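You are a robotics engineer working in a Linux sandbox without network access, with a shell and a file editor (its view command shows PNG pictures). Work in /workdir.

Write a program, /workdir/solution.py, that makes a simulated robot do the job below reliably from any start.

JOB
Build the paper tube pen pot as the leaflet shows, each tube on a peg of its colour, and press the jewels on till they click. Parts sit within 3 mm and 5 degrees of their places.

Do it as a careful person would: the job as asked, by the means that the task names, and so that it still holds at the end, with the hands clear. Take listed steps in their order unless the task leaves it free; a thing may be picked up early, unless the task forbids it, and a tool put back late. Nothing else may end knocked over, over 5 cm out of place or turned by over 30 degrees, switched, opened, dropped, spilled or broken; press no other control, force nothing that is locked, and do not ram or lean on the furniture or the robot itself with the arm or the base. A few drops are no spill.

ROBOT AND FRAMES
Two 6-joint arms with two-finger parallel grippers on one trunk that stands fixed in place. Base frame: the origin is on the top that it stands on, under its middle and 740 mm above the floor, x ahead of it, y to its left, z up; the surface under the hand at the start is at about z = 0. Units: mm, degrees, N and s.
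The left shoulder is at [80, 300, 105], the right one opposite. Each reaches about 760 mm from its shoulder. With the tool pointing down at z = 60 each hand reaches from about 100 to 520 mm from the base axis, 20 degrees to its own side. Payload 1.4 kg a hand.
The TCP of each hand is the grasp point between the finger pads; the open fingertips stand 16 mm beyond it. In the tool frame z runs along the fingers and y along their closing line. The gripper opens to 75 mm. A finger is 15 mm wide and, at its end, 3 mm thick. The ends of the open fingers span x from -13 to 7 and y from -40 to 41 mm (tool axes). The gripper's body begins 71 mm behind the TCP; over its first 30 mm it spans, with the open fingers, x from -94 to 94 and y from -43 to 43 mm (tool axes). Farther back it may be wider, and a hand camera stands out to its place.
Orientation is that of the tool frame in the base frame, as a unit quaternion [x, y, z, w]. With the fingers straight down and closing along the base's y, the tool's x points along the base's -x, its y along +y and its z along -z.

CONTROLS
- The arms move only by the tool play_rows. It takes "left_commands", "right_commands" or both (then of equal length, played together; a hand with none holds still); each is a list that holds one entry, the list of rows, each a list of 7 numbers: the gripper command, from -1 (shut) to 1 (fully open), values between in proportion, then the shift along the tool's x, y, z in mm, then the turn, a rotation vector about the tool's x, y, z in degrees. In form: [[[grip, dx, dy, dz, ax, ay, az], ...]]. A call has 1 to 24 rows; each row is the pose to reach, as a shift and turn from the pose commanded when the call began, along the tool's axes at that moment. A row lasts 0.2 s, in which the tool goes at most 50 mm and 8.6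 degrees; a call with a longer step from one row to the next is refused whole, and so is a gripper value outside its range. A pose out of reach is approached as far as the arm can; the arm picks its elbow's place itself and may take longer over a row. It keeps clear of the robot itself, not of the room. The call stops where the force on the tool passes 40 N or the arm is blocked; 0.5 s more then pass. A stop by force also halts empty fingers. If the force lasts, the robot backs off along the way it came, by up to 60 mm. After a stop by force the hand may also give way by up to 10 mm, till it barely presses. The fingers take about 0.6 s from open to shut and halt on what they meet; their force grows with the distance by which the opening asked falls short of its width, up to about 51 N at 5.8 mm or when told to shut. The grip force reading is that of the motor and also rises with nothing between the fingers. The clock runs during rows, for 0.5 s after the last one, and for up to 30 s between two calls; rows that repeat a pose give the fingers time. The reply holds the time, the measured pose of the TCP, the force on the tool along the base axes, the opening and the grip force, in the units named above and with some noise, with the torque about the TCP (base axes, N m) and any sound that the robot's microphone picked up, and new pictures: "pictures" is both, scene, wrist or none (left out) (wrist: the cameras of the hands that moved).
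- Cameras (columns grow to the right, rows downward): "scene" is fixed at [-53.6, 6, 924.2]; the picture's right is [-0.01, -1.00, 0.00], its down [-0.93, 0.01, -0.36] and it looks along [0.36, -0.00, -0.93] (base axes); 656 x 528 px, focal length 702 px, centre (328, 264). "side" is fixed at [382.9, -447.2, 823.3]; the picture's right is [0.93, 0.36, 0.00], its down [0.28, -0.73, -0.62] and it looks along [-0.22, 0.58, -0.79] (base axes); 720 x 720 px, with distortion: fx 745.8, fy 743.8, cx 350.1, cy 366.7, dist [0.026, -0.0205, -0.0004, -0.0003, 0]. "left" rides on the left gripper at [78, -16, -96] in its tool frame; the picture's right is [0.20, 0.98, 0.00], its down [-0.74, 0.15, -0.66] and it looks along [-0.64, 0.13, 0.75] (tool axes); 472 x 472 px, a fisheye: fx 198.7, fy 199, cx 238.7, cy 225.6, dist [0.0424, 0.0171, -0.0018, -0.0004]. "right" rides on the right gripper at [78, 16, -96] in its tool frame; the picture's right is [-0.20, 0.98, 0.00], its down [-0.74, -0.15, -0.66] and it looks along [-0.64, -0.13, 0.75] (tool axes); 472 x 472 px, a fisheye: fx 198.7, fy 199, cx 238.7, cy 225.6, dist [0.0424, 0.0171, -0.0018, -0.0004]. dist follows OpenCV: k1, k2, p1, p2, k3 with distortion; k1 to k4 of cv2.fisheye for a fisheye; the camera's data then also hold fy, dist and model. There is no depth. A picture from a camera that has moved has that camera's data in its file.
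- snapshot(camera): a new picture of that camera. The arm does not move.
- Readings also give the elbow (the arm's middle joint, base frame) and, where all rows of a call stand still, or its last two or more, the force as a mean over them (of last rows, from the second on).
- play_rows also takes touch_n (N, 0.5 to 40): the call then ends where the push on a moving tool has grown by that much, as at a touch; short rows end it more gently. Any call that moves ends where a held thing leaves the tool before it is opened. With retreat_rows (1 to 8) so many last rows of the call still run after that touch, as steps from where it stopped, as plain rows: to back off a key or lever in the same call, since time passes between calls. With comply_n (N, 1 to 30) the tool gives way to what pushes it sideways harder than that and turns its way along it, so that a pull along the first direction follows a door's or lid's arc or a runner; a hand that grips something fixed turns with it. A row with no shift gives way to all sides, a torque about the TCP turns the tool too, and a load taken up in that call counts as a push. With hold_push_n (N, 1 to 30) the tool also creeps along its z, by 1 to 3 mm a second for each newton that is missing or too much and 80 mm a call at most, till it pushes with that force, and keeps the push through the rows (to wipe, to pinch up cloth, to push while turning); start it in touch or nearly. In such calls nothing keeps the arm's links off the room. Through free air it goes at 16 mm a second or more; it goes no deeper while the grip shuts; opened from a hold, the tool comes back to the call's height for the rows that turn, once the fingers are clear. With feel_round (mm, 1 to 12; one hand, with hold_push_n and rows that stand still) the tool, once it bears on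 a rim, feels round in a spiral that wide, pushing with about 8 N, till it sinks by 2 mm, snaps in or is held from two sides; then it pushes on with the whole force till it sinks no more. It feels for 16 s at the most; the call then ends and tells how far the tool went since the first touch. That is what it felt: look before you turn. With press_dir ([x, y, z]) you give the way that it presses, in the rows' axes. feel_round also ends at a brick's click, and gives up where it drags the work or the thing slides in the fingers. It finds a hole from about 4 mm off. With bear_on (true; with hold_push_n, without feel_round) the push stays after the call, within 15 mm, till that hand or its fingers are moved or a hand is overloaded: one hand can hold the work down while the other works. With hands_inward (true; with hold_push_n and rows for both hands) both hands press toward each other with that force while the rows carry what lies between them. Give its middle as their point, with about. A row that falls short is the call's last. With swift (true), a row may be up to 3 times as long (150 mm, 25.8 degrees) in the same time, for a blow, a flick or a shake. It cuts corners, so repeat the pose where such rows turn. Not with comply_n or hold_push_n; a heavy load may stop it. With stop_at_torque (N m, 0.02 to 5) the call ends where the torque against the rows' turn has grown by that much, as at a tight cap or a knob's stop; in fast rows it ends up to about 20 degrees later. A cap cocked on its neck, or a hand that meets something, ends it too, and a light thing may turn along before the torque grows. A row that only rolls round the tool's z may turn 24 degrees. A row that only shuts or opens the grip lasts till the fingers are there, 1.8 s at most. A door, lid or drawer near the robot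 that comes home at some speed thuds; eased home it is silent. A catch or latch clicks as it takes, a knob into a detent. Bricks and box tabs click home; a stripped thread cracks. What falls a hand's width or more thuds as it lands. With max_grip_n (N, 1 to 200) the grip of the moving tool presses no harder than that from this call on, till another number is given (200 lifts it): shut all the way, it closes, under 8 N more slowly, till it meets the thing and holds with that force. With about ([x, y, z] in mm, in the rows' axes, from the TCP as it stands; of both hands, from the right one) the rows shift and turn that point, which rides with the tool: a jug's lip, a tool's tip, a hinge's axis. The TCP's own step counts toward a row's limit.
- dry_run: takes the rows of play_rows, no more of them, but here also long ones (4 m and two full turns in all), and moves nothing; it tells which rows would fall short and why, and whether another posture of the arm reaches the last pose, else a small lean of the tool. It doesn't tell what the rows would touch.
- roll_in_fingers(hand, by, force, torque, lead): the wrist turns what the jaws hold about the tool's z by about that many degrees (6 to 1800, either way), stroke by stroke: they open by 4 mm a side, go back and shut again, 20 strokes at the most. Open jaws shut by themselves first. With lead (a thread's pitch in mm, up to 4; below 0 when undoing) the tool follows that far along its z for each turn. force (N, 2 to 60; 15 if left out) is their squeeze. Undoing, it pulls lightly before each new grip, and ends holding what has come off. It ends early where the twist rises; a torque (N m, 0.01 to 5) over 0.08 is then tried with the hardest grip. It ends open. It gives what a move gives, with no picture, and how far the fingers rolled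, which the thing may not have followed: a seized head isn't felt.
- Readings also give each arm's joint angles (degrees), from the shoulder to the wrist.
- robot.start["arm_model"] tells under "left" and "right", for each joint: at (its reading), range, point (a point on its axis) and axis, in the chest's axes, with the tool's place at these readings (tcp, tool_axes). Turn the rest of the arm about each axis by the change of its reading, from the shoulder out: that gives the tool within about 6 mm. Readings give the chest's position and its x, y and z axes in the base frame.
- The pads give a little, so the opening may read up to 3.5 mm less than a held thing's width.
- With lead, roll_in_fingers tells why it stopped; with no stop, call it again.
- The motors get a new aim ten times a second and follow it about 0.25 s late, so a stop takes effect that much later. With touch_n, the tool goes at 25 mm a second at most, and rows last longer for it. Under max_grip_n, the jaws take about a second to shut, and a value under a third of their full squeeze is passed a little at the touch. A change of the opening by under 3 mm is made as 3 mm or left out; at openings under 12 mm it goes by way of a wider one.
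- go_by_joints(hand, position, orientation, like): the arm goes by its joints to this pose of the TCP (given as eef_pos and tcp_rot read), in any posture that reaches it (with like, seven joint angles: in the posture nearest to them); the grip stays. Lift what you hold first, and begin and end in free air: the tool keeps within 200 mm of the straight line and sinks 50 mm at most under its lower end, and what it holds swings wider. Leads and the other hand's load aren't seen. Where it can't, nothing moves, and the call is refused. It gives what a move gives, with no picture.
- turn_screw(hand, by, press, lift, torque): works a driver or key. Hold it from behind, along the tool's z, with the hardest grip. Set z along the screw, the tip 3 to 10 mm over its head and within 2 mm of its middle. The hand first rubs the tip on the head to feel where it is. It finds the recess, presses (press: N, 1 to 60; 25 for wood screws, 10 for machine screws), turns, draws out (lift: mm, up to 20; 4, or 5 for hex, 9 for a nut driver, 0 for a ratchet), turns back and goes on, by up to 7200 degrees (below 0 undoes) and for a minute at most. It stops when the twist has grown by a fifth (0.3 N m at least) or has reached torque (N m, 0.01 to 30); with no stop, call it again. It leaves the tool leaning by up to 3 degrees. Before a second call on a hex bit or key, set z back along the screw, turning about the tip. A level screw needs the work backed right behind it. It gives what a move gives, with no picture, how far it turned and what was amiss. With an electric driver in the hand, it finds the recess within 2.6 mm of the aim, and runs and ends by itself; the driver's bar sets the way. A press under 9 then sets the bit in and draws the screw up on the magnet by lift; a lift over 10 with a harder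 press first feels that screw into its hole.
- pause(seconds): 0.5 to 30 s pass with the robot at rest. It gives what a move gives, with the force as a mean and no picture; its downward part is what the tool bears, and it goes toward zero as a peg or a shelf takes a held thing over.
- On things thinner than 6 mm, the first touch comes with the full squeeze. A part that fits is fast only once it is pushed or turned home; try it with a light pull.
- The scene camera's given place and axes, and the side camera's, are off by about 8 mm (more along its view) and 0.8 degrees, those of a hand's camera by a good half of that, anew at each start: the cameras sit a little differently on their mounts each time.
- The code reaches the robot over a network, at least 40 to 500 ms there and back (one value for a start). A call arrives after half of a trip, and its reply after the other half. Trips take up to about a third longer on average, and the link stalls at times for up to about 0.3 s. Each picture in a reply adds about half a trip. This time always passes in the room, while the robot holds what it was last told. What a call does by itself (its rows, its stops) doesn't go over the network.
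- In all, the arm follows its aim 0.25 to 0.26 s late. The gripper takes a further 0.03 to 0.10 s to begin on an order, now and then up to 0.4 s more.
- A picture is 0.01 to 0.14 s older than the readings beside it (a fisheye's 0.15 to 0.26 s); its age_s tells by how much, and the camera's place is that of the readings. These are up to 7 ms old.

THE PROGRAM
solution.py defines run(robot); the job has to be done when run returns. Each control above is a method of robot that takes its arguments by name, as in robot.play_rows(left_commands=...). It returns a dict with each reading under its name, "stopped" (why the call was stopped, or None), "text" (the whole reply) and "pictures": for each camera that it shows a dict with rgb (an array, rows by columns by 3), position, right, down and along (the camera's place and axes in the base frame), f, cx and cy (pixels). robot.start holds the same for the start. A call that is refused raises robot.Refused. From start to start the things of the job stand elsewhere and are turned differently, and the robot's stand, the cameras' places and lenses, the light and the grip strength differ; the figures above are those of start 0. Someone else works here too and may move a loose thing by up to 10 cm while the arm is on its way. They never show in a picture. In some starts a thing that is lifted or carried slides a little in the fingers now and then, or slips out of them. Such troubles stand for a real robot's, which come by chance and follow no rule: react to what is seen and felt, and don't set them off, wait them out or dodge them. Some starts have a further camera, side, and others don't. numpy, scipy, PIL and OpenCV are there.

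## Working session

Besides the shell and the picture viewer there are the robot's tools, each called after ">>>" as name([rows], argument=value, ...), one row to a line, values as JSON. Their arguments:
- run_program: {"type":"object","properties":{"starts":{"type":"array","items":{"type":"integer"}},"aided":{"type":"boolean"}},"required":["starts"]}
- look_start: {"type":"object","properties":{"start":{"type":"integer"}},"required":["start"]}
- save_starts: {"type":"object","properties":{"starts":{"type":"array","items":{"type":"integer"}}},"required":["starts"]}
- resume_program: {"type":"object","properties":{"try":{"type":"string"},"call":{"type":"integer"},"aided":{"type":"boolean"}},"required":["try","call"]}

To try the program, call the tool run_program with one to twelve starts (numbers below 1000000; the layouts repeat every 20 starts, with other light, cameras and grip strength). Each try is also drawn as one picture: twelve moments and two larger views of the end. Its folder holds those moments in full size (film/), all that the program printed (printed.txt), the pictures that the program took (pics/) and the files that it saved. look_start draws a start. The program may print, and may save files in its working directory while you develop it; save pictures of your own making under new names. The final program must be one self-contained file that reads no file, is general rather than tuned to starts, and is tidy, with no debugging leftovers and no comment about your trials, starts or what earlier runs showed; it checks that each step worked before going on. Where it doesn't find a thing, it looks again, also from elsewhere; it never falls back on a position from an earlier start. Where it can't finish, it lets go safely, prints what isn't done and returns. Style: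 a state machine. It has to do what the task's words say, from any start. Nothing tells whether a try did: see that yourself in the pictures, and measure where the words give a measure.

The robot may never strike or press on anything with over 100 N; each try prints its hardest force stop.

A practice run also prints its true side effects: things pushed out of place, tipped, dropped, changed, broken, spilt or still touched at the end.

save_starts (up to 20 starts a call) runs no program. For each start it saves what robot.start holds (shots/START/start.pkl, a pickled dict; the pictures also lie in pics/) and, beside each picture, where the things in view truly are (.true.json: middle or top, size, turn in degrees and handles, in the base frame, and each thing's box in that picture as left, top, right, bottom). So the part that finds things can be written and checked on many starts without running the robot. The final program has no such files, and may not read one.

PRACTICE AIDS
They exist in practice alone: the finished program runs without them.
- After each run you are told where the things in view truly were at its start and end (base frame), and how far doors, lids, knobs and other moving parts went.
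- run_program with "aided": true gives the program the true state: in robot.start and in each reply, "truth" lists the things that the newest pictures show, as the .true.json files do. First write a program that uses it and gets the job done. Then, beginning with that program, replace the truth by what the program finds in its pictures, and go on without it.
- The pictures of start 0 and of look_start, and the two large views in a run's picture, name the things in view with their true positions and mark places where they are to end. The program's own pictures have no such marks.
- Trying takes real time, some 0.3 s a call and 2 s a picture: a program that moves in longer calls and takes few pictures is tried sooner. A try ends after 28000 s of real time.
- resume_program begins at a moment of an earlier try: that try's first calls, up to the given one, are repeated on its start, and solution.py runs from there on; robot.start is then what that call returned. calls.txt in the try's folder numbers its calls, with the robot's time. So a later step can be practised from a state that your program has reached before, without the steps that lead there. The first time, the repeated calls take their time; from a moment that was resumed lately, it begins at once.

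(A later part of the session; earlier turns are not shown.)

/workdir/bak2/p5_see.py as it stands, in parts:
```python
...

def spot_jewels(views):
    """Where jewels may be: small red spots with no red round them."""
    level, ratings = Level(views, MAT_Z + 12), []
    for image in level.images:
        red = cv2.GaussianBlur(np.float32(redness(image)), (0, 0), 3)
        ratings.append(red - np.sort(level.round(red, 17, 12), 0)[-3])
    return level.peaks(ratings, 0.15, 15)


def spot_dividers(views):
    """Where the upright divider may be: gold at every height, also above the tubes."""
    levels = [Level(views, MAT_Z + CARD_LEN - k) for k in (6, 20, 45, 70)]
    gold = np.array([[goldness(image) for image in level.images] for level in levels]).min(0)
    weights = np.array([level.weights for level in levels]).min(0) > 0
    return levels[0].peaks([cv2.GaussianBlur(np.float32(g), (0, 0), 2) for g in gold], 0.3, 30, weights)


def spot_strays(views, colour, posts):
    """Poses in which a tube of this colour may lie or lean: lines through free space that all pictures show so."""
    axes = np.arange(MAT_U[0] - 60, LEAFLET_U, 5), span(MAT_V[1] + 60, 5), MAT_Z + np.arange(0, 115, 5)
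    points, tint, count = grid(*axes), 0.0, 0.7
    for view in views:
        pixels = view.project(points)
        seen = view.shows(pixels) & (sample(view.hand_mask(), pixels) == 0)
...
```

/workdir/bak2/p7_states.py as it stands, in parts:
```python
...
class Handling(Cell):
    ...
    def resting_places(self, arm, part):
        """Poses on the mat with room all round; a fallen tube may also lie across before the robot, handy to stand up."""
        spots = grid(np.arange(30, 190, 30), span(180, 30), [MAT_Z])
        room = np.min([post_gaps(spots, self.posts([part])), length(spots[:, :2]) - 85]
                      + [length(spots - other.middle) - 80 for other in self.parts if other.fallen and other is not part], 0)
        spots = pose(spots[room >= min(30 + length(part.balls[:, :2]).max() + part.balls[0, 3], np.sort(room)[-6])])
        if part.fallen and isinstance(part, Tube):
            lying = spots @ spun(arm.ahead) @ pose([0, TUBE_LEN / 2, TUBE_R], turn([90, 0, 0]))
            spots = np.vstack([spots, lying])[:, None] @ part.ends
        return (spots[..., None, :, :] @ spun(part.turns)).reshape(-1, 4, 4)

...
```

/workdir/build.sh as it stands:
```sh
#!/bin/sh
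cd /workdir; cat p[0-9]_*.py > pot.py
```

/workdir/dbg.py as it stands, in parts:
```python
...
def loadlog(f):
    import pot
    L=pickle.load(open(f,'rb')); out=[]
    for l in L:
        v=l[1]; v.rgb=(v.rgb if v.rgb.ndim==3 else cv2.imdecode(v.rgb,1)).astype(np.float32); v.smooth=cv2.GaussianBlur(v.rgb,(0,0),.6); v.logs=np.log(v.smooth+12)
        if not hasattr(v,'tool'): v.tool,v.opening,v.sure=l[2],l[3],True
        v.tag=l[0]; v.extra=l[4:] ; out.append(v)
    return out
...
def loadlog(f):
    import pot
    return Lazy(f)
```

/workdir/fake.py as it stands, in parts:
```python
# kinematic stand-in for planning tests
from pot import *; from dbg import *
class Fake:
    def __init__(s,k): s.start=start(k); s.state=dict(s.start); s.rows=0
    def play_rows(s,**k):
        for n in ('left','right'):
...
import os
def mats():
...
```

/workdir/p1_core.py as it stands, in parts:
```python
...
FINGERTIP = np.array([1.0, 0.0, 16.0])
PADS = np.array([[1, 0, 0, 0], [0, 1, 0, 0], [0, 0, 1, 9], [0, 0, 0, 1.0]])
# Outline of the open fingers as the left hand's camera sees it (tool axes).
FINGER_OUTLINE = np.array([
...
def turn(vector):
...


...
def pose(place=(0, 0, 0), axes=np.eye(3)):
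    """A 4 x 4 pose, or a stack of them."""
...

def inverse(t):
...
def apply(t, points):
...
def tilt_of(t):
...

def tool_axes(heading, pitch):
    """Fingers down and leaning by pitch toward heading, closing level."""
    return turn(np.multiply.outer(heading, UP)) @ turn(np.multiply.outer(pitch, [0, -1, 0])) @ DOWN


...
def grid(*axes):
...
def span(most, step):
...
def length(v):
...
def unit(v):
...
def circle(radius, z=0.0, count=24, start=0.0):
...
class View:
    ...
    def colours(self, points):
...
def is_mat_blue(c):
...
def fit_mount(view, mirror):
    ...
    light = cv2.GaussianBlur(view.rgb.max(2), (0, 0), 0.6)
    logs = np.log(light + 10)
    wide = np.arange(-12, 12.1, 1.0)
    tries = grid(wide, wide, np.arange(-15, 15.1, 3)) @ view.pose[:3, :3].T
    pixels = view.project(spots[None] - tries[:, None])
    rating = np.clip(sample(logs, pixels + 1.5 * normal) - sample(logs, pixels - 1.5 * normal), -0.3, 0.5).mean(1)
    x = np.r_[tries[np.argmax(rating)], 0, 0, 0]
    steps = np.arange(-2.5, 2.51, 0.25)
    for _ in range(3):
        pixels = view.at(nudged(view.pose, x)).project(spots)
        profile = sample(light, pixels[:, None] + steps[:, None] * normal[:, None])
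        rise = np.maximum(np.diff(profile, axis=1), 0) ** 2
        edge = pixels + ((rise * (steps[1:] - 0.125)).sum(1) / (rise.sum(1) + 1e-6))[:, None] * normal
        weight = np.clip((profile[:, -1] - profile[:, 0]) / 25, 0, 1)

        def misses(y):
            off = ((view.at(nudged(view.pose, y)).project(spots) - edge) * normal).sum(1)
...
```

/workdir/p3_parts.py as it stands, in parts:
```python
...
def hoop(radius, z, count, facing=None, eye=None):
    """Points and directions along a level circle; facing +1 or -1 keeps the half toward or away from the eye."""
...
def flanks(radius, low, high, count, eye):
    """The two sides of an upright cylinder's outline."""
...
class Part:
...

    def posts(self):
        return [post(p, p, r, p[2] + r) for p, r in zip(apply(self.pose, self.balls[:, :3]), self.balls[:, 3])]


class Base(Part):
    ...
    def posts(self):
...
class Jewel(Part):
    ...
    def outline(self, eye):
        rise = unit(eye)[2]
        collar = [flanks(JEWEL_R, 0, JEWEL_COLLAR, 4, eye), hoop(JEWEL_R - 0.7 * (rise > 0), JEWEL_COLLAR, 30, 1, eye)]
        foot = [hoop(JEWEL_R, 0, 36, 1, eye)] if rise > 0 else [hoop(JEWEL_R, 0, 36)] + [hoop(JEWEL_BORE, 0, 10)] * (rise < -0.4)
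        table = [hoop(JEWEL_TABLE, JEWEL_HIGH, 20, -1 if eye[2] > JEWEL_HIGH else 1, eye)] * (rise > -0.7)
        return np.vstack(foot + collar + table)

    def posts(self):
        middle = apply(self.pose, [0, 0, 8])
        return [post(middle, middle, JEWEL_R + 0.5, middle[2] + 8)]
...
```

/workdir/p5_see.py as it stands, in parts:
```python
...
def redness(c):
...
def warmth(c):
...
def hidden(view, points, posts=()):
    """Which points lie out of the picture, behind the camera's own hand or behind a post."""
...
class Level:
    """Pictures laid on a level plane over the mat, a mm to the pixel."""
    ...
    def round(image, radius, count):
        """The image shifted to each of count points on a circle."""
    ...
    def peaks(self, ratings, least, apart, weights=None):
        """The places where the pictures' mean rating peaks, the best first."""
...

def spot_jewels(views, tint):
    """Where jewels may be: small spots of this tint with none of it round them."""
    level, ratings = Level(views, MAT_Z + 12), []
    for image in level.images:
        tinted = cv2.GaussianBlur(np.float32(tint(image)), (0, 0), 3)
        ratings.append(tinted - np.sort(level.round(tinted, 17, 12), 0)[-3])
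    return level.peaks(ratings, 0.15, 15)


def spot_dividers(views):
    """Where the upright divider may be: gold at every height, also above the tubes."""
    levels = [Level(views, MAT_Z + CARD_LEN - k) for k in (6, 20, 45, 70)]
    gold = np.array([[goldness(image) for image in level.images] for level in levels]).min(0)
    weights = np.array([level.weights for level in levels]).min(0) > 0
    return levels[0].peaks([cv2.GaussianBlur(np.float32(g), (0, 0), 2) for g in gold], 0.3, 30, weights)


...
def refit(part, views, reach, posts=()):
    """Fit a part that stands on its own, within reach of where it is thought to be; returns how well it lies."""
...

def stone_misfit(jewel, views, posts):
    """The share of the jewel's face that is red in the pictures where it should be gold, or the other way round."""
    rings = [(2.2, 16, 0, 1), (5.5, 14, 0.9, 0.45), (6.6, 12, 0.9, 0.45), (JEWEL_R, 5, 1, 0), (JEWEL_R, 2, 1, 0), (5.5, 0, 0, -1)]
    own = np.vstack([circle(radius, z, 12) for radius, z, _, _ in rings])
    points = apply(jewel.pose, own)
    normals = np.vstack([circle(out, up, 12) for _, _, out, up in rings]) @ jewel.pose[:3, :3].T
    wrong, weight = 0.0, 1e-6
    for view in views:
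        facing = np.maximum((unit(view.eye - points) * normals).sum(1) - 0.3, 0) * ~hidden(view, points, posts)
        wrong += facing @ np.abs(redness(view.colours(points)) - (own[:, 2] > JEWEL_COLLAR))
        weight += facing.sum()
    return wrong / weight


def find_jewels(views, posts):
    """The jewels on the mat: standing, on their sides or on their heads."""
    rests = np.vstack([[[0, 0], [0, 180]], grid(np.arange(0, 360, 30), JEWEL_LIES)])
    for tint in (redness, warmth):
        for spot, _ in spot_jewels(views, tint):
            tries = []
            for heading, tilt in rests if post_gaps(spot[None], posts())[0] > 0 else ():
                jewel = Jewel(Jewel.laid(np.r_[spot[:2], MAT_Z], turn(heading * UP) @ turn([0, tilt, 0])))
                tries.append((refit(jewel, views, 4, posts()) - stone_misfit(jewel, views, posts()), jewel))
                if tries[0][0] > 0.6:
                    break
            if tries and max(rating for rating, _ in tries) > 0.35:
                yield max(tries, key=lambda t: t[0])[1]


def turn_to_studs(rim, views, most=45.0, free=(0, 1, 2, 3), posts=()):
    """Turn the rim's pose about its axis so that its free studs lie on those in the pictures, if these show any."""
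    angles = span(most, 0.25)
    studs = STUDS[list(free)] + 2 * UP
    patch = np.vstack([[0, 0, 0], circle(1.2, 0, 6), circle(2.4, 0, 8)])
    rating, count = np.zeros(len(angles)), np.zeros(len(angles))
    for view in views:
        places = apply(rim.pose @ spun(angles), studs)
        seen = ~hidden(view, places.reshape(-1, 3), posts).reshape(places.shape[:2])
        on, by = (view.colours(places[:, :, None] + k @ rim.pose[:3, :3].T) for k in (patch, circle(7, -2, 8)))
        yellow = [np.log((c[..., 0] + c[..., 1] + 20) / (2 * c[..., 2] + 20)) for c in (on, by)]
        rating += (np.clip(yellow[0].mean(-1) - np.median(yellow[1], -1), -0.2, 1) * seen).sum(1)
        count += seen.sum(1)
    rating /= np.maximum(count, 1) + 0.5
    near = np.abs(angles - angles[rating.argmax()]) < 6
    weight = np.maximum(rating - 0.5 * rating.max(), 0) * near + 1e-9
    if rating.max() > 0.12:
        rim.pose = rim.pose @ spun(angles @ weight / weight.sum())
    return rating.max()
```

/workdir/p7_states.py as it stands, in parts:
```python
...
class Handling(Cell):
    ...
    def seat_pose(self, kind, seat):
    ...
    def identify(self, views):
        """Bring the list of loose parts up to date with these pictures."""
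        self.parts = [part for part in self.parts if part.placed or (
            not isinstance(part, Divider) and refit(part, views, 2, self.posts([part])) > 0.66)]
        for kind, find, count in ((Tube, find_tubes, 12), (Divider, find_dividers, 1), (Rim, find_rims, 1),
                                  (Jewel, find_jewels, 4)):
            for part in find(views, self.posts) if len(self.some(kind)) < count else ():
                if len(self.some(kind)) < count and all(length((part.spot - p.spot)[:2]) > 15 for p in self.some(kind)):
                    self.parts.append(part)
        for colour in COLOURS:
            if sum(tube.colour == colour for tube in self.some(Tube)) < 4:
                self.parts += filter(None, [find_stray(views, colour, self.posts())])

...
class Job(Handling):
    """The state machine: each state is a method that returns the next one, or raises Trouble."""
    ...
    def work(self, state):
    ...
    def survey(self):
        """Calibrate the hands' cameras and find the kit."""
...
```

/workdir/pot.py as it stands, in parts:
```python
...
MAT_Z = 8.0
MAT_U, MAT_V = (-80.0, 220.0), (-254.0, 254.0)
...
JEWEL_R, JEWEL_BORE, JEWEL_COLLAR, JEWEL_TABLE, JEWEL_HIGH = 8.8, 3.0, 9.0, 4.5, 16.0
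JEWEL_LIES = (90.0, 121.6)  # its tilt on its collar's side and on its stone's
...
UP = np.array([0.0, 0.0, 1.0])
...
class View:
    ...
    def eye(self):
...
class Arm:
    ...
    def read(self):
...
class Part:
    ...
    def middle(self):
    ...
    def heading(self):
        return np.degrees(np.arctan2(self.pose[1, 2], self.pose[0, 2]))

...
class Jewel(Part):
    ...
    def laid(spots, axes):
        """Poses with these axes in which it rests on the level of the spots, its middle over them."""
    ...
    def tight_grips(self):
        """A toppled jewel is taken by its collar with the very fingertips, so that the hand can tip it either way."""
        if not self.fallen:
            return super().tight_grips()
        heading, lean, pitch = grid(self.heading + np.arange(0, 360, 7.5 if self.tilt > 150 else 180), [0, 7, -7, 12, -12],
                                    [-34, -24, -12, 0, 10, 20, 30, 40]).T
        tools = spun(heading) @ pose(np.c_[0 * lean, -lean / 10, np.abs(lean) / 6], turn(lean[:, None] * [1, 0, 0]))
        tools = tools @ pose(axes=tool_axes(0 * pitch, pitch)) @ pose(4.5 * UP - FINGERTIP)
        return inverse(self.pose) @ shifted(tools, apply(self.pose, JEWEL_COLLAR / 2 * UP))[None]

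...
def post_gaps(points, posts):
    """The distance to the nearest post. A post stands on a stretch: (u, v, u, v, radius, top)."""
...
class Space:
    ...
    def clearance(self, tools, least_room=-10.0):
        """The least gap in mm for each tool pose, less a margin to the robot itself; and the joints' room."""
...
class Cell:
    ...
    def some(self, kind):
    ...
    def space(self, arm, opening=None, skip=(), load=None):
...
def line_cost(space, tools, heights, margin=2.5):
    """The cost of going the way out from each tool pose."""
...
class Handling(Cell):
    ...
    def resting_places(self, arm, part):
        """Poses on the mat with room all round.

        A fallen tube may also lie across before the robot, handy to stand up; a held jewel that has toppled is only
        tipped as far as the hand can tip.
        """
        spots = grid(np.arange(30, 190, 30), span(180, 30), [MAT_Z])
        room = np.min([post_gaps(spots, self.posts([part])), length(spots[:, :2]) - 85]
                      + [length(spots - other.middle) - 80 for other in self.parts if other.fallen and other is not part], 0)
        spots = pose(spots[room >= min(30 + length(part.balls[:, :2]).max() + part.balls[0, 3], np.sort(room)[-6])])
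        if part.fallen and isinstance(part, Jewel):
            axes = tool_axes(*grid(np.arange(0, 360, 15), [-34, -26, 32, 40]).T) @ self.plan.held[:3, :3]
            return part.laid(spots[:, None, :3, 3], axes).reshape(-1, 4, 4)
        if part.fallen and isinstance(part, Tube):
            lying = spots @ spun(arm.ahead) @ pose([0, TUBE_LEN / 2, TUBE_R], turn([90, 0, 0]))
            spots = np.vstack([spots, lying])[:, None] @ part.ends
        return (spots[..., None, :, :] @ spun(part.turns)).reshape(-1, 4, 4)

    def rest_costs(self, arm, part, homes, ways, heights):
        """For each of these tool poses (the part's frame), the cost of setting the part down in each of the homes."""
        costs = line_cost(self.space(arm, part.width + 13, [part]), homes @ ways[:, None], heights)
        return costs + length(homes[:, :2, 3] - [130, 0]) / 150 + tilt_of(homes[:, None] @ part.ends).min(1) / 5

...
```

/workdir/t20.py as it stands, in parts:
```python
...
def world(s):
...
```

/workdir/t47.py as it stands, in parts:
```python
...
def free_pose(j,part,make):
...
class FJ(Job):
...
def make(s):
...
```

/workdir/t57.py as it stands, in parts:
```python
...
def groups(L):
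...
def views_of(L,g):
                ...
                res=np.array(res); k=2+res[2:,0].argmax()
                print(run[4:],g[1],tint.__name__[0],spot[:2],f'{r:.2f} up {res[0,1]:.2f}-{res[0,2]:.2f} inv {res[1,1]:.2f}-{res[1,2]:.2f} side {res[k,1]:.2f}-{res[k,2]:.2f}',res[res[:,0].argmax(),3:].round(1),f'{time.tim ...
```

```bash
cd /workdir && python - <<'EOF'
s=open('p3_parts.py').read()
old=s[s.index("        rise = unit(eye)[2]\n"):s.index("    def posts(self):\n        middle = apply(self.pose, [0, 0, 8])")]
new='''        rise = unit(eye)[2]
        lines = [hoop(JEWEL_R, 0, 36, 1 if rise > 0 else None, eye), flanks(JEWEL_R, 0, JEWEL_COLLAR, 4, eye),
                 hoop(JEWEL_R - 0.7 * (rise > 0), JEWEL_COLLAR, 30, 1, eye)]
        if rise > -0.6:
            return np.vstack(lines + [hoop(JEWEL_TABLE, JEWEL_HIGH, 20, -1 if eye[2] > JEWEL_HIGH else 1, eye)])
        return np.vstack(lines + [hoop(JEWEL_BORE, 0, 10)])

'''
s=s.replace(old,new)
open('p3_parts.py','w').write(s)
EOF
./build.sh; timeout 560 python t57.py 036_start171
```

```text
start171 16 r [ 87. -37.] 0.91 up 0.99-0.00 inv 0.90-0.80 side 0.69-0.25 [  0.  132.4  88.3 -37.   16. ] 8s
start171 16 r [129.  87.] 0.90 up 0.98-0.02 inv 0.89-0.80 side 0.67-0.36 [  0.   42.6 130.4  87.2  16. ] 8s
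start171 16 r [205. -37.] 0.87 up 0.91-0.00 inv 0.73-0.78 side 0.70-0.58 [  0.   17.7 206.5 -37.2  16. ] 6s
start171 16 r [205.  28.] 0.84 up 0.92-0.01 inv 0.73-0.73 side 0.71-0.61 [  0.  139.4 205.3  28.1  16. ] 6s
start171 16 w [-28. 235.] 0.57 up 0.00-0.00 inv 0.00-0.00 side 0.48-0.00 [ 121.6 -115.4  -24.5  235.    15.9] 5s
start171 16 w [-22. 121.] 0.35 up 0.21-0.93 inv 0.21-0.00 side 0.29-0.00 [121.6  16.8 -27.4 118.   16. ] 7s
start171 16 w [ -22. -131.] 0.25 up 0.08-0.93 inv 0.14-0.00 side 0.20-0.00 [ 121.6  -29.9  -26.2 -127.3   16. ] 7s
start171 16 w [ 28. 177.] 0.23 up 0.19-0.70 inv 0.24-0.01 side 0.56-0.10 [121.6  76.5  21.8 174.   16.1] 7s
start171 16 w [221.  63.] 0.22 up 0.34-0.82 inv 0.28-0.02 side 0.30-0.00 [121.6  29.4 225.8  63.9  16. ] 6s
start171 16 w [220. 124.] 0.21 up 0.29-0.80 inv 0.30-0.05 side 0.32-0.02 [121.6  60.1 223.  124.3  15.8] 7s
start171 16 w [221.  93.] 0.20 up 0.34-0.81 inv 0.30-0.03 side 0.29-0.00 [121.6   0.1 224.7  92.3  15.9] 6s
start171 16 w [220. 148.] 0.19 up 0.29-0.81 inv 0.30-0.05 side 0.33-0.01 [121.6  58.8 223.2 148.7  15.9] 7s
start171 16 w [222.  -8.] 0.18 up 0.30-0.81 inv 0.26-0.03 side 0.27-0.00 [121.6   0.4 223.1  -7.6  15.8] 5s
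start171 16 w [220. 108.] 0.18 up 0.30-0.80 inv 0.30-0.04 side 0.30-0.00 [121.6  30.1 224.6 109.4  15.7] 6s
start171 16 w [222.  78.] 0.18 up 0.34-0.81 inv 0.29-0.02 side 0.31-0.00 [121.6  37.3 225.6  75.4  16. ] 6s
start171 16 w [ -3. -65.] 0.17 up 0.52-0.99 inv 0.47-0.00 side 0.50-0.00 [121.6  59.1  -8.1 -60.3  15.8] 7s
start171 16 w [220. 170.] 0.17 up 0.27-0.87 inv 0.25-0.05 side 0.31-0.01 [121.6  64.6 223.5 169.   16.1] 7s
start171 297 r [ 88. -37.] 0.85 up 0.97-0.00 inv 0.83-0.76 side 0.70-0.54 [   0.  -140.2   88.3  -37.1   16. ] 12s
start171 297 w [77. 16.] 0.53 up 0.80-0.91 inv 0.76-0.00 side 0.77-0.06 [180.  -15.2  76.6  16.1  16. ] 12s
start171 297 w [222. 119.] 0.22 up 0.34-0.80 inv 0.31-0.05 side 0.34-0.02 [121.6  60.8 223.7 119.5  15.8] 5s
start171 297 w [222. 135.] 0.22 up 0.33-0.80 inv 0.31-0.05 side 0.34-0.01 [121.6  60.1 223.8 135.5  15.8] 5s
start171 297 w [222. 175.] 0.21 up 0.33-0.79 inv 0.31-0.06 side 0.33-0.00 [121.6  59.6 223.6 175.4  15.9] 5s
start171 297 w [222. 209.] 0.21 up 0.31-0.78 inv 0.30-0.08 side 0.34-0.00 [121.6  59.4 223.1 208.6  15.7] 5s
start171 297 w [222.  51.] 0.20 up 0.31-0.81 inv 0.28-0.04 side 0.27-0.00 [121.6  -0.7 223.1  52.4  15.8] 5s
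start171 297 w [222.  35.] 0.20 up 0.33-0.80 inv 0.29-0.04 side 0.28-0.00 [121.6  -0.7 223.5  35.1  15.8] 6s
start171 297 w [222.  67.] 0.20 up 0.31-0.81 inv 0.28-0.04 side 0.27-0.00 [121.6  29.8 222.5  66.6  15.8] 6s
start171 297 w [222. 103.] 0.19 up 0.30-0.81 inv 0.30-0.04 side 0.31-0.03 [121.6  61.3 224.3 104.1  15.9] 5s
start171 297 w [222. 151.] 0.19 up 0.31-0.79 inv 0.31-0.06 side 0.33-0.01 [121.6  59.9 223.9 151.7  15.7] 5s
start171 297 w [ 6. 65.] 0.19 up 0.65-0.98 inv 0.58-0.00 side 0.64-0.00 [121.6 -60.9   8.1  61.1  15.9] 12s
start171 297 w [222.  85.] 0.18 up 0.30-0.81 inv 0.28-0.04 side 0.29-0.00 [121.6  -1.5 223.5  85.1  15.9] 6s
start171 297 w [223.   1.] 0.17 up 0.31-0.81 inv 0.26-0.03 side 0.30-0.02 [121.6  32.8 223.2   1.   15.7] 6s
start171 336 w [75. 16.] 0.54 up 0.85-0.92 inv 0.85-0.00 side 0.74-0.03 [180.  -18.7  76.1  16.8  15.9] 13s
start171 336 w [220. 127.] 0.21 up 0.32-0.79 inv 0.33-0.06 side 0.35-0.01 [121.6  58.9 221.8 127.5  16. ] 6s
start171 336 w [221.  95.] 0.18 up 0.34-0.79 inv 0.32-0.05 side 0.33-0.02 [121.6  59.4 222.9  95.4  15.9] 6s
start171 336 w [180. 264.] 0.18 up 0.29-0.76 inv 0.24-0.10 side 0.23-0.00 [121.6  60.6 180.1 260.9  15.6] 5s
start171 336 w [221.  33.] 0.18 up 0.34-0.80 inv 0.30-0.03 side 0.30-0.00 [121.6  -0.6 223.8  34.3  15.9] 6s
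start171 336 w [ -1. -66.] 0.17 up 0.58-0.99 inv 0.48-0.00 side 0.55-0.00 [121.6 102.6   4.1 -61.4  16. ] 12s
start171 336 w [221.  62.] 0.17 up 0.34-0.80 inv 0.31-0.04 side 0.31-0.00 [121.6  -0.6 224.   62.4  15.9] 6s
start171 336 w [221. 170.] 0.17 up 0.31-0.77 inv 0.32-0.07 side 0.34-0.00 [121.6  58.4 222.4 170.6  16. ] 5s
start171 336 w [222. -65.] 0.17 up 0.35-0.80 inv 0.29-0.04 side 0.29-0.00 [121.6 -31.8 223.8 -64.8  15.8] 6s
start171 336 w [221.   2.] 0.17 up 0.33-0.80 inv 0.28-0.04 side 0.29-0.00 [121.6  -0.9 222.9   2.5  16. ] 6s
start171 336 w [222. -49.] 0.16 up 0.34-0.81 inv 0.28-0.03 side 0.29-0.00 [121.6  -0.3 223.5 -48.6  15.9] 6s
start171 336 w [220. 206.] 0.16 up 0.30-0.77 inv 0.32-0.09 side 0.33-0.00 [121.6  56.8 221.  206.8  16.1] 5s
start171 336 w [220. 153.] 0.16 up 0.33-0.78 inv 0.33-0.07 side 0.36-0.00 [121.6  58.7 222.1 153.2  16. ] 5s
start171 336 w [  81. -265.] 0.16 up 0.29-0.80 inv 0.22-0.07 side 0.19-0.00 [ 121.6  -60.2   81.6 -259.    15.5] 6s
start171 336 w [221. 112.] 0.15 up 0.34-0.79 inv 0.32-0.05 side 0.33-0.00 [121.6  32.9 223.6 113.   15.8] 5s
start171 345 r [67. 25.] 0.16 up 0.35-0.96 inv 0.46-0.00 side 0.37-0.06 [180.   67.6  70.3  20.6  16.3] 12s
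start171 345 w [220. 119.] 0.20 up 0.34-0.79 inv 0.31-0.05 side 0.34-0.02 [121.6  58.9 222.9 119.6  15.9] 5s
start171 345 w [221.  55.] 0.20 up 0.36-0.80 inv 0.31-0.04 side 0.32-0.00 [121.6   0.  223.9  54.1  15.8] 6s
start171 345 w [ 1. 67.] 0.20 up 0.48-0.99 inv 0.54-0.00 side 0.54-0.01 [ 180.  -146.3    5.3   64.9   16. ] 12s
start171 345 w [221.  32.] 0.19 up 0.34-0.81 inv 0.29-0.02 side 0.31-0.00 [121.6  30.7 224.5  32.2  15.9] 6s
start171 345 w [220.  87.] 0.17 up 0.35-0.79 inv 0.30-0.04 side 0.30-0.00 [121.6  30.1 222.9  87.1  15.9] 6s
start171 345 w [220. 103.] 0.17 up 0.32-0.79 inv 0.30-0.05 side 0.33-0.03 [121.6  58.8 222.3 103.5  16. ] 6s
start171 345 w [220. 135.] 0.17 up 0.34-0.78 inv 0.33-0.05 side 0.33-0.01 [121.6  57.6 222.3 135.3  15.9] 5s
start171 345 w [221.   5.] 0.16 up 0.35-0.80 inv 0.30-0.04 side 0.32-0.00 [121.6   0.2 223.5   4.8  15.9] 6s
start171 345 w [221.  71.] 0.16 up 0.34-0.80 inv 0.31-0.04 side 0.32-0.00 [121.6  -0.6 223.   72.5  15.9] 6s
start171 345 w [222. -52.] 0.15 up 0.33-0.81 inv 0.27-0.03 side 0.29-0.00 [121.6   0.4 224.4 -53.1  15.8] 6s
start171 345 w [181. 265.] 0.15 up 0.31-0.76 inv 0.24-0.09 side 0.23-0.00 [121.6  61.  180.9 260.7  15.5] 5s
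start171 345 w [219. 163.] 0.15 up 0.31-0.78 inv 0.33-0.06 side 0.35-0.00 [121.6  58.1 221.8 164.7  16.1] 5s
start171 345 w [222. -10.] 0.15 up 0.33-0.80 inv 0.28-0.04 side 0.29-0.00 [121.6  -0.4 223.4 -10.   15.9] 6s
start171 354 r [66. 26.] 0.18 up 0.41-0.94 inv 0.39-0.00 side 0.55-0.23 [180.   75.7  69.3  21.2  16.2] 12s
start171 354 w [222.  52.] 0.25 up 0.32-0.80 inv 0.29-0.04 side 0.28-0.00 [121.6  -0.5 223.2  52.   15.9] 6s
start171 354 w [-8. 65.] 0.22 up 0.70-0.98 inv 0.55-0.00 side 0.58-0.00 [121.6 -79.3 -10.5  60.4  16. ] 12s
start171 354 w [222.  36.] 0.22 up 0.32-0.80 inv 0.28-0.04 side 0.28-0.00 [121.6  -1.  222.8  36.3  15.8] 6s
start171 354 w [221. 126.] 0.21 up 0.30-0.79 inv 0.32-0.06 side 0.32-0.01 [121.6  59.9 223.8 125.2  15.8] 5s
start171 354 w [222.  95.] 0.20 up 0.33-0.78 inv 0.31-0.05 side 0.32-0.02 [121.6  59.9 223.9  95.4  15.9] 5s
start171 354 w [222.  20.] 0.19 up 0.31-0.80 inv 0.27-0.04 side 0.27-0.00 [121.6   0.3 221.9  19.8  15.9] 6s
start171 354 w [222.  68.] 0.19 up 0.33-0.80 inv 0.29-0.05 side 0.28-0.00 [121.6   0.1 222.4  68.4  15.9] 6s
start171 354 w [222.   4.] 0.18 up 0.31-0.80 inv 0.29-0.04 side 0.28-0.00 [121.6   0.  222.6   3.1  15.8] 6s
start171 354 w [221. 171.] 0.18 up 0.30-0.78 inv 0.32-0.07 side 0.33-0.00 [121.6  59.4 223.5 171.4  15.8] 5s
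start171 354 w [  6. -65.] 0.18 up 0.65-0.99 inv 0.54-0.00 side 0.69-0.00 [121.6  61.7   8.4 -60.3  15.9] 12s
start171 354 w [223. -55.] 0.18 up 0.32-0.80 inv 0.26-0.04 side 0.28-0.00 [121.6  -0.1 222.5 -54.7  15.7] 6s
start171 354 w [221. 110.] 0.17 up 0.34-0.79 inv 0.31-0.06 side 0.33-0.02 [121.6  60.9 223.8 110.4  15.8] 5s
start171 354 w [223. -39.] 0.16 up 0.31-0.80 inv 0.27-0.04 side 0.28-0.00 [121.6   0.1 222.5 -39.3  15.7] 6s
start171 354 w [221. 155.] 0.16 up 0.32-0.78 inv 0.32-0.07 side 0.33-0.00 [121.6  59.6 223.4 155.3  15.9] 5s
start171 363 w [80. 19.] 0.47 up 0.83-0.91 inv 0.81-0.00 side 0.76-0.05 [180.  -28.8  76.   16.8  16.1] 12s
start171 363 w [221. 170.] 0.19 up 0.29-0.79 inv 0.30-0.06 side 0.33-0.00 [121.6  57.9 222.9 170.2  15.9] 5s
start171 363 w [222. 124.] 0.18 up 0.31-0.80 inv 0.29-0.04 side 0.33-0.02 [121.6  58.4 222.8 124.   15.8] 5s
start171 363 w [-3. 67.] 0.17 up 0.54-0.99 inv 0.51-0.00 side 0.49-0.00 [180.  -19.4  -6.5  64.1  15.9] 12s
start171 363 w [221. 139.] 0.17 up 0.32-0.79 inv 0.30-0.05 side 0.32-0.01 [121.6  57.3 222.4 138.9  15.9] 5s
start171 363 w [221. 214.] 0.17 up 0.28-0.78 inv 0.30-0.07 side 0.33-0.00 [121.6  58.1 223.  213.9  15.8] 5s
start171 363 w [223.  35.] 0.16 up 0.34-0.81 inv 0.29-0.03 side 0.31-0.00 [121.6   0.2 224.1  35.   15.8] 6s
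start171 363 w [  81. -266.] 0.16 up 0.28-0.82 inv 0.21-0.06 side 0.23-0.01 [ 121.6  -89.6   83.2 -261.8   15.9] 5s
```

```bash
cd /workdir && python - <<'EOF'
s=open('p5_see.py').read()
old=s[s.index("def spot_jewels(views, tint):"):s.index("def spot_dividers")]
new='''def spot_jewels(views):
    """Where jewels may be: small red spots with no red round them."""
    level, ratings = Level(views, MAT_Z + 12), []
    for image in level.images:
        red = cv2.GaussianBlur(np.float32(redness(image)), (0, 0), 3)
        ratings.append(red - np.sort(level.round(red, 17, 12), 0)[-3])
    return level.peaks(ratings, 0.15, 15)


def spot_lumps(views, posts):
    """Where jewels may be that show no red: free places that are warm in colour from all sides."""
    points = grid(np.arange(MAT_U[0] + 6, MAT_U[1] - 6, 2), span(MAT_V[1] - 6, 2), [MAT_Z + 11])
    blue = np.sum([is_mat_blue(view.colours(points)) for view in views], 0)
    points = points[(blue < 3) & (post_gaps(points, posts) > 4)]
    seen = np.array([~hidden(view, points, posts) for view in views])
    tints = np.array([warmth(colours) - is_mat_blue(colours) for colours in (view.colours(points) for view in views)])
    warm = np.maximum((seen * tints).sum(0) / (seen.sum(0) + 1), 0)
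    for _ in range(3):
        shares = warm * (length(points[:, None] - points[warm.argmax()] if len(warm) else 0) < 8)
        yield shares


'''
new=new[:new.index("    for _ in range(3):")]+'''    near = length(points[warm > 0.1, None] - points[warm > 0.1]) < 7
    points, warm = points[warm > 0.1], warm[warm > 0.1]
    while len(warm) and (near @ warm).max() > 3:
        shares = warm * near[(near @ warm).argmax()]
        spot = shares @ points / shares.sum()
        warm = warm * (length(points - spot) > 15)
        yield spot, shares.sum()


'''
s=s.replace(old,new)
open('p5_see.py','w').write(s)
EOF
./build.sh; cat > t58.py <<'EOF'
from t57 import *
for run in sys.argv[1:]:
    L=loadlog(f'runs/{run}/log.pkl')
    for g in groups(L):
        vs,posts,known=views_of(L,g); t=time.time()
        print(run[4:],g[1],[(s[:2].round(1).tolist(),round(float(r),1)) for s,r in spot_lumps(vs,posts)],f'{time.time()-t:.1f}s',flush=True)
EOF
timeout 560 python t58.py 036_start171 036_start163 036_start178 030_start154 028_start150 028_start144 036_start167
```

```text
start171 16 [([88.0, -36.1], 32.5), ([206.0, -37.9], 31.8), ([206.0, 27.9], 31.3), ([129.9, 86.2], 31.0), ([38.2, -246.2], 3.9)] 1.0s
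start171 297 [([88.0, -36.1], 31.7), ([77.8, 16.0], 28.1)] 0.5s
start171 336 [([77.9, 16.1], 29.2)] 0.5s
start171 345 [([77.9, 16.1], 30.1)] 0.5s
start171 354 [([77.9, 16.2], 27.6)] 0.4s
start171 363 [([77.8, 15.9], 27.7)] 0.5s
start171 372 [([77.8, 16.0], 28.8)] 0.5s
start171 381 [([77.9, 16.1], 28.9)] 0.5s
start163 14 [([142.0, -64.2], 31.3), ([160.1, -26.0], 30.3), ([206.4, -74.2], 28.7), ([62.0, -209.7], 19.7)] 1.4s
start163 247 [([171.9, 14.3], 31.1)] 1.2s
start178 16 [([100.1, -100.2], 31.2), ([204.0, -99.8], 31.2), ([145.8, -88.4], 30.2), ([145.8, -45.7], 29.5)] 1.2s
start178 262 [([145.9, -116.0], 30.2)] 0.8s
start154 16 [([158.1, -64.0], 30.8), ([188.0, -116.1], 30.2), ([149.9, -15.9], 30.0), ([198.0, -27.7], 29.9)] 1.0s
start154 247 [([190.1, -117.9], 30.6), ([149.9, -15.8], 29.2)] 0.9s
start150 16 [([158.1, -139.9], 31.0), ([130.1, -89.8], 29.8), ([95.9, -198.1], 28.7), ([149.9, 8.2], 25.3)] 1.4s
start150 184 [([158.1, -139.8], 30.6), ([128.1, -89.8], 29.6), ([95.9, -198.0], 28.6), ([150.0, 9.9], 23.8)] 0.9s
start150 289 [([192.0, -62.3], 30.1)] 0.6s
start144 16 [([97.9, -100.0], 31.5), ([170.0, 31.9], 30.0), ([71.7, -178.2], 29.2), ([182.2, -104.2], 28.9)] 1.0s
start144 208 [([136.1, -44.0], 31.2), ([183.8, -104.1], 30.8), ([97.9, -100.1], 30.7), ([71.9, -179.9], 29.4)] 0.7s
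start167 16 [([204.1, 67.9], 31.9), ([179.9, 106.1], 30.4), ([197.9, -130.1], 29.6), ([198.1, -64.1], 28.7)] 1.1s
```

```bash
cd /workdir && python - <<'EOF'
s=open('p5_see.py').read()
old=s[s.index("def spot_lumps(views, posts):"):s.index("def spot_dividers")]
new='''def spot_lumps(views, posts):
    """Where jewels may be that show no red: free places over the mat that are warm in colour from all sides."""
    points = grid(np.arange(MAT_U[0] + 6, MAT_U[1] - 6, 2), span(MAT_V[1] - 6, 2), [MAT_Z + 11])
    blue = np.sum([is_mat_blue(view.colours(points)) for view in views], 0)
    points = points[(blue < 3) & (post_gaps(points, posts) > 4)]
    seen = np.array([~hidden(view, points, posts) for view in views])
    colours = np.array([view.colours(points) for view in views])
    warm = (seen * (warmth(colours) - is_mat_blue(colours))).sum(0) / (seen.sum(0) + 1)
    points, warm = points[warm > 0.1], warm[warm > 0.1]
    near, found = length(points[:, None] - points) < 7, []
    while (near @ warm).max(initial=0) > 8:
        shares = warm * near[(near @ warm).argmax()]
        found.append((shares @ points / shares.sum(), shares.sum()))
        warm = warm * (length(points - found[-1][0]) > 15)
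    return found


'''
s=s.replace(old,new)
old=s[s.index("def stone_misfit"):s.index("def turn_to_studs")]
new='''def stone_misfit(jewel, views, posts):
    """From 0 to 1, how much of the jewel's stone isn't red in the pictures, and how much of its collar is."""
    rings = [(2.2, 16, 0, 1), (5.2, 14.5, 0.9, 0.45), (6.4, 12, 0.9, 0.45), (8.8, 5, 1, 0), (8.8, 2, 1, 0), (5.5, 0, 0, -1)]
    own = np.vstack([circle(radius, z, 12) for radius, z, _, _ in rings])
    points, stone = apply(jewel.pose, own), own[:, 2] > JEWEL_COLLAR
    normals = np.vstack([circle(out, up, 12) for _, _, out, up in rings]) @ jewel.pose[:3, :3].T
    wrong, weight = 0.0, 0.0
    for view in views:
        facing = np.maximum((unit(view.eye - points) * normals).sum(1) - 0.3, 0) * ~hidden(view, points, posts)
        wrong, weight = wrong + facing * np.abs(redness(view.colours(points)) - stone), weight + facing
    return sum(wrong[k].sum() / (weight[k].sum() + 2) for k in (stone, ~stone)) / 2


def jewel_at(spot, views, posts):
    """The jewel that rests here, standing, on its head or on its side; None if none does."""
    best, least = None, 0.4
    for heading, tilt in np.vstack([[[0, 0], [0, 180]], grid(np.arange(0, 360, 30), JEWEL_LIES)]):
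        jewel = Jewel(Jewel.laid(np.r_[spot[:2], MAT_Z], turn(heading * UP) @ turn([0, tilt, 0])))
        rating = refit(jewel, views, 4, posts) - stone_misfit(jewel, views, posts) - 0.05 * jewel.fallen
        if rating > least:
            best, least = jewel, rating
        if least > 0.8 and not best.fallen:
            break
    return best


def find_jewels(views, posts):
    for spots in (lambda: spot_jewels(views), lambda: spot_lumps(views, posts())):
        for spot, _ in spots():
            if post_gaps(spot[None], posts())[0] > 0:
                yield from filter(None, [jewel_at(spot, views, posts())])


'''
s=s.replace(old,new)
open('p5_see.py','w').write(s)
s=open('p7_states.py').read()
old='''                if len(self.some(kind)) < count and all(length((part.spot - p.spot)[:2]) > 15 for p in self.some(kind)):
                    self.parts.append(part)
'''
new='''                if all(length((part.middle - p.middle)[:2]) > 15 for p in self.some(kind)):
                    self.parts.append(part)
                if len(self.some(kind)) == count:
                    break
'''
assert old in s
s=s.replace(old,new)
open('p7_states.py','w').write(s)
EOF
./build.sh; cat > t59.py <<'EOF'
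# Monte-Carlo: righting a toppled jewel at the last step (no perception)
from t47 import *
import t47
def settle_pose(part):
    t=part.tilt; rest=0 if t<48 else 90 if t<101 else 121.6 if t<153 else 180
    part.pose=Jewel.laid(np.r_[part.middle[:2]+t47.rng.normal(size=2)*2,MAT_Z],turn([0,0,part.heading+t47.rng.normal()*8])@turn([0,rest,0]))
class TJ(FJ):
    def put_down(s):
        p=s.plan; t0=p.part.tilt; r=Job.put_down(s); t1=p.part.tilt; settle_pose(p.part)
        if p.part not in s.world: s.world.append(p.part)
        s.log.append(f'[{p.arm.name[0]} c{p.cost:.0f} {t0:.0f}>{t1:.0f}>{p.part.tilt:.0f} {p.part.spot[:2]}]'); return r
    def approach(s): return Job.approach(s)
    def identify(s,v): s.parts=list(s.world)
for s in map(int,sys.argv[2:]):
  for k in range(int(os.environ.get('N',2))):
    t47.seed=seed*100+k
    j=make(s); j.__class__=TJ; j.slips=set(); t=time.time(); rng=t47.rng
    j.survey()
    def put(kind,seat,part): part.pose=j.seat_pose(kind,seat); part.placed=True; j.filled[kind,seat]=part
    for i,c in enumerate(j.base.peg_colours): put(Tube,i,[p for p in j.some(Tube) if p.colour==c and not p.placed][0])
    put(Rim,0,j.some(Rim)[0]); put(Divider,0,j.some(Divider)[0])
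    for i,p in zip(rng.permutation(4)[:3],j.some(Jewel)): put(Jewel,i,p)
    p=j.some(Jewel)[3]; tilt=rng.choice([90,121.6,180])
    if os.environ.get('AT'): p.pose=Jewel.laid(np.array([76.3,16.5,MAT_Z]),turn([0,180,0]))
    else: free_pose(j,p,lambda: Jewel.laid(np.r_[rng.normal(size=2)*[70,90]+[70,0],MAT_Z],turn([0,0,rng.uniform(0,360)])@turn([0,tilt,0])))
    j.log.append(f'{p.tilt:.0f} at {p.middle[:2]} h{p.heading:.0f}')
    try: j.work(j.choose)
    except Exception: j.log.append(traceback.format_exc()[-500:])
    print(s,' '.join(j.log)[:500],f'{time.time()-t:.0f}s',flush=True)
EOF
(AT=1 N=1 timeout 570 python t59.py 1 11 0 3 7 > v/mc1.txt 2>&1 &  N=1 timeout 570 python t59.py 2 0 1 2 3 4 5 6 7 8 9 > v/mc2.txt 2>&1; wait); cat v/mc1.txt v/mc2.txt
```

```text
11 180 at [76. 16.] h0 [l c35 180>105>122 [174.   6.]] [r c17 122>69>90 [175.  -5.]] [l c11 90>38>0 [182.   1.]] j DONE 12s
0 180 at [76. 16.] h0 [l c35 180>138>122 [175.   2.]] [r c20 121>77>90 [122. -94.]] [l c10 90>36>0 [179. -32.]] j DONE 13s
3 180 at [76. 16.] h0 [l c35 179>106>122 [179.   5.]] [r c16 122>58>90 [176.  -4.]] [l c13 90>50>90 [176.   6.]] [l c15 90>60>90 [177.   5.]] [l c15 90>60>90 [176.   6.]] [l c15 90>60>90 [177.   5.]] [l c17 90>70>90 [176.   8.]] [l c15 90>60>90 [175.   8.]] [l c15 89>60>90 [173.   5.]] LEFT None 18s
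7 180 at [76. 16.] h0 [r c33 180>127>122 [176.  -8.]] [l c12 122>48>0 [153.  56.]] j DONE 11s
0 90 at [ -45. -141.] h160 [r c18 89>37>0 [182.   2.]] j DONE 2s
1 180 at [137. -67.] h-12 [r c22 180>106>122 [  93. -123.]] [r c22 122>99>90 [  94. -127.]] [r c14 90>50>90 [177.  -8.]] [l c11 89>35>0 [119.  89.]] j DONE 6s
2 90 at [80. 25.] h112 [l c15 90>16>0 [125.  87.]] j DONE 3s
3 122 at [145.  50.] h-60 [r c14 121>47>0 [179.   3.]] j DONE 2s
4 122 at [145. -61.] h173 [r c19 122>87>90 [127. -94.]] [r c16 91>61>90 [172.  -8.]] [l c12 89>36>0 [ 84. 121.]] j DONE 5s
5 90 at [ 45. -80.] h172 [r c11 90>46>0 [122. -90.]] j DONE 2s
6 122 at [ 102. -135.] h-117 [r c12 121>47>0 [121. -89.]] j DONE 2s
7 122 at [ 104. -117.] h-140 [r c13 122>58>90 [  92. -125.]] [l c6 90>16>0 [149.  55.]] j DONE 4s
8 180 at [65. 97.] h27 [l c22 179>105>122 [176.  -4.]] [l c15 122>57>90 [177.  -4.]] [l c10 90>26>0 [152.  56.]] j DONE 8s
9 122 at [175.  -9.] h-31 [r c21 121>91>90 [174.  -4.]] [l c13 90>50>90 [174.   6.]] [r c13 90>50>90 [175.  -6.]] [l c11 90>39>0 [182.  -0.]] j DONE 5s
```

```bash
cd /workdir && cat > t60.py <<'EOF'
from t47 import *
import t47
for s in map(int,sys.argv[2:]):
    j=make(s); j.slips=set(); rng=t47.rng
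    j.survey()
    def put(kind,seat,part): part.pose=j.seat_pose(kind,seat); part.placed=True; j.filled[kind,seat]=part
    for i,c in enumerate(j.base.peg_colours): put(Tube,i,[p for p in j.some(Tube) if p.colour==c and not p.placed][0])
    put(Rim,0,j.some(Rim)[0]); put(Divider,0,j.some(Divider)[0])
    for i,p in zip(rng.permutation(4),j.some(Jewel)): put(Jewel,i,p)
    print(s,[a.chain.range.tolist() for a in j.arms][0])
    for a in j.arms:
        sp=j.space(a,30); H=np.arange(0,360,15)
        for spot in [(90,90*a.side),(90,150*a.side),(150,90*a.side),(150,150*a.side),(180,0),(60,180*a.side)]:
            row=''
            for p in (-34,-28,34,40):
                tools=pose([*spot,MAT_Z+9])@pose(axes=tool_axes(H+a.ahead,0*H+p))@pose(4.5*UP-FINGERTIP)
                c=line_cost(sp,tools,(0,14,40,80)); g,r=sp.clearance(tools)
                row+=''.join('J' if r[i]<2.5 else 'x' if not np.isfinite(c[i]) else str(min(9,int(c[i]))) for i in np.r_[13:24,0:13])+' '
            print(a.name[0],spot,row)
EOF
python t60.py 1 3 1
```

```text
3 [[-148.0, 173.0], [-88.0, 118.0], [29.0, 175.0], [-88.0, 88.0], [2.0, 178.0], [-118.0, 118.0]]
l (90, 90) JJxxxxxJJJJJJJxx223xJJJJ JJxxxxxxJJJJJJxx123xJJJJ JJJJ322211x1xxxxx4JJJJJJ JJJJ32xxxxx1xxxxxJJJJJJJ 
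l (90, 150) JJxxxxxxJJJJJJJxx22xxJJJ JJxxxx3xxJJJJJxx122xJJJJ JJJJJ32222x1xxxxx3JJJJJJ JJJJJ322xxxxxxxxxxJJJJJJ 
l (150, 90) JJxxxxJJJJJJJJJJx224JJJJ JJxxxxxJJJJJJJJx1224JJJJ JJJJx22211x2xxx22xJJJJJJ JJJJx2222xxxxxx23xJJJJJJ 
l (150, 150) JJJx32xJJJJJJJJJx222JJJJ JJJx22xJJJJJJJJJx222JJJJ JJJJJ32221x1x12223JJJJJJ JJJJJ3222xxxxxx2x3JJJJJJ 
l (180, 0) JJx2xJJJJJJJJJJJx23JJJJJ JJx2xJJJJJJJJJJxx23JJJJJ JJJxx22111xxx222xJJJJJJJ JJJJx2221xxxx222xJJJJJJJ 
l (60, 180) JJJxxxxxxJJJJJJxx1xxxJJJ JJJxxx3xxxJJJxxx11xxxJJJ JJJJJ43222111x2xx24JJJJJ JJJJJ6422x212xxxx3JJJJJJ 
r (90, -90) JJJJJJ32JJJJJJJJJJJJJxxJ JJJJJJ32JJJJJJJJJJJJxxxJ JJJJJJJJJxxxx1111122xJJJ JJJJJJJJJxxxxxxxx222xJJJ 
r (90, -150) JJJJJJ22xJJJJJJJJJJJxxxJ JJJJJJ22xJJJJJJJJJJxxxxJ JJJJJJJJxx2xx1111222xJJJ JJJJJJJJxxxxxxx11222xJJJ 
r (150, -90) JJJJJJ2JJJJJJJJJJJJJJxxJ JJJJJJ2JJJJJJJJJJJJJJxxJ JJJJJJJJJJxxx111122xJJJJ JJJJJJJJJJxxxxx1122xJJJJ 
r (150, -150) JJJJJJ2xJJJJJJJJJJJJxxJJ JJJJJJ2xJJJJJJJJJJJJx4JJ JJJJJJJJJx2xx111122xJJJJ JJJJJJJJJxxxxxx1222xJJJJ 
r (180, 0) JJJJJJJJJJJJJJJJJJJJJJJJ JJJJJJJJJJJJJJJJJJJJJJJJ JJJJJJJJJJJJJJxxJJJJJJJJ JJJJJJJJJJJJJxx1xxJJJJJJ 
r (60, -180) JJJJJJ22xJJJJJJJJJJxxxxJ JJJJJJ22xxJJJJJJJJxxxxxJ JJJJJJJJx322111122333JJJ JJJJJJJJxxx21x1123344JJJ 
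1 [[-148.0, 173.0], [-88.0, 118.0], [29.0, 175.0], [-88.0, 88.0], [2.0, 178.0], [-118.0, 118.0]]
l (90, 90) JxxxxxJJJJJJJJx222xJJJJJ JxxxxxJJJJJJJxx222JJJJJJ JJJ3222111x1xxxxJJJJJJJJ JJJx22xxxxx1xxxxJJJJJJJJ 
l (90, 150) JxxxxxxJJJJJJJxx22xJJJJJ JxxxxxxxJJJJJxx1223JJJJJ JJJJ222212x2xxxxxJJJJJJJ JJJJ3222xxxxxxxxxJJJJJJJ 
l (150, 90) JxxxxJJJJJJJJJJx224JJJJJ JxxxxxJJJJJJJJJx224JJJJJ JJJx222111xxxxx2xJJJJJJJ JJJx2222xxxxxxx3JJJJJJJJ 
l (150, 150) JJxx3xJJJJJJJJJx222JJJJJ JJx32xJJJJJJJJJx222JJJJJ JJJJ322211x2x2223JJJJJJJ JJJJx222xxxxxxxxxJJJJJJJ 
l (180, 0) JxxxJJJJJJJJJJJxx3JJJJJJ JxxxJJJJJJJJJJJxx3JJJJJJ JJJx22111xxxx2xxJJJJJJJJ JJJx22211xxxx22JJJJJJJJJ 
l (60, 180) JxxxxxxxJJJJJxxx22xxJJJJ JJxxxxxxxxJJxxx122xxJJJJ JJJJ433212111xxxxJJJJJJJ JJJJ54322x11xxxxxJJJJJJJ 
r (90, -90) JJJJJJ22xJJJJJJJJJJxxxxJ JJJJJJ22xJJJJJJJJJJxxxxJ JJJJJJJxxxx2x1111222xJJJ JJJJJJJJxxx2xxxxx222xJJJ 
r (90, -150) JJJJJ222xJJJJJJJJJxxxxJJ JJJJJ322xxJJJJJJJxxxxxJJ JJJJJJJxxxx3x2111222xJJJ JJJJJJJxxxxxxxx12223JJJJ 
r (150, -90) JJJJJ42xJJJJJJJJJJJxxxJJ JJJJJ42xJJJJJJJJJJJxxxJJ JJJJJJJxxxxxx111122xJJJJ JJJJJJJJxxxxxxx1222xJJJJ 
r (150, -150) JJJJJ22xJJJJJJJJJJxxxxJJ JJJJJ22xJJJJJJJJJJx3x4JJ JJJJJJJx2233x111222xJJJJ JJJJJJJxxxxxxxx1222xJJJJ 
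r (180, 0) JJJJJJxJJJJJJJJJJJJJJxxJ JJJJJJxJJJJJJJJJJJJJJxxJ JJJJJJJJJJxxxx1112xJJJJJ JJJJJJJJJxxxxx1112xJJJJJ 
r (60, -180) JJJJJ222xxJJJJJJJxxxxxxJ JJJJJ222xxxJJJJJxxxxxxJJ JJJJJJJxxx2111112343JJJJ JJJJJJJxxxx21x123344JJJJ 
```

```bash
cd /workdir && python - <<'EOF'
s=open('p7_states.py').read()
old=s[s.index("        if part.fallen and isinstance(part, Jewel):\n            axes = tool_axes"):s.index("        if part.fallen and isinstance(part, Tube):\n            lying =")]
s=s.replace(old,'''        if part.fallen and isinstance(part, Jewel):
            return self.tipping_places(part, spots[:, :3, 3])
''')
s=s.replace('''        """Poses on the mat with room all round.

        A fallen tube may also lie across before the robot, handy to stand up; a held jewel that has toppled is only
        tipped as far as the hand can tip.
        """
''','''        """Poses on the mat with room all round; a fallen tube may also lie across before the robot, handy to stand up."""
''')
s=s.replace('''    def rest_costs(self''','''    def tipping_places(self, jewel, spots):
        """Poses into which the hand can tip the held jewel: those that fall upright, or handy to be tipped again."""
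        axes = tool_axes(*grid(np.arange(0, 360, 15), [-35, -28, 34, 41]).T) @ self.plan.held[:3, :3]
        homes = jewel.laid(spots[:, None], axes).reshape(-1, 4, 4)
        again = [pose(apply(homes, jewel.high / 2 * UP)[:, 0], tool_axes(heading_of(homes) + turned, 38 + 0 * homes[:, 0, 0]))
                 @ inverse(TIPS) for turned in (172, 188)]
        handy = [np.isfinite(line_cost(self.space(arm, jewel.narrow, [jewel]), np.array(again), [0], -4)).all(0)
                 for arm in self.arms]
        return homes[(tilt_of(homes) < 38) | np.any(handy, 0)]

    def rest_costs(self''')
open('p7_states.py','w').write(s)
s=open('p3_parts.py').read()
s=s.replace("        return np.degrees(np.arctan2(self.pose[1, 2], self.pose[0, 2]))","        return heading_of(self.pose)")
s=s.replace("@ pose(4.5 * UP - FINGERTIP)","@ inverse(TIPS)")
s=s.replace("[-34, -24, -12, 0, 10, 20, 30, 40]","[-35, -28, -14, 0, 12, 24, 34, 41]")
open('p3_parts.py','w').write(s)
s=open('p1_core.py').read()
s=s.replace('''def tool_axes(heading, pitch):''','''def heading_of(t):
    """The way that a pose's z leans."""
    return np.degrees(np.arctan2(t[..., 1, 2], t[..., 0, 2]))


def tool_axes(heading, pitch):''')
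s=s.replace("# Outline of the open fingers","TIPS = np.array([[1, 0, 0, 1], [0, 1, 0, 0], [0, 0, 1, 11.5], [0, 0, 0, 1.0]])\n# Outline of the open fingers")
open('p1_core.py','w').write(s)
EOF
./build.sh; grep -n "def apply" -A4 pot.py
```

```text
74:def apply(t, points):
75-    place = t[:3, 3] if t.ndim == 2 else t[..., None, :3, 3]
76-    return np.asarray(points, float) @ np.swapaxes(t[..., :3, :3], -1, -2) + place
77-
78-
```

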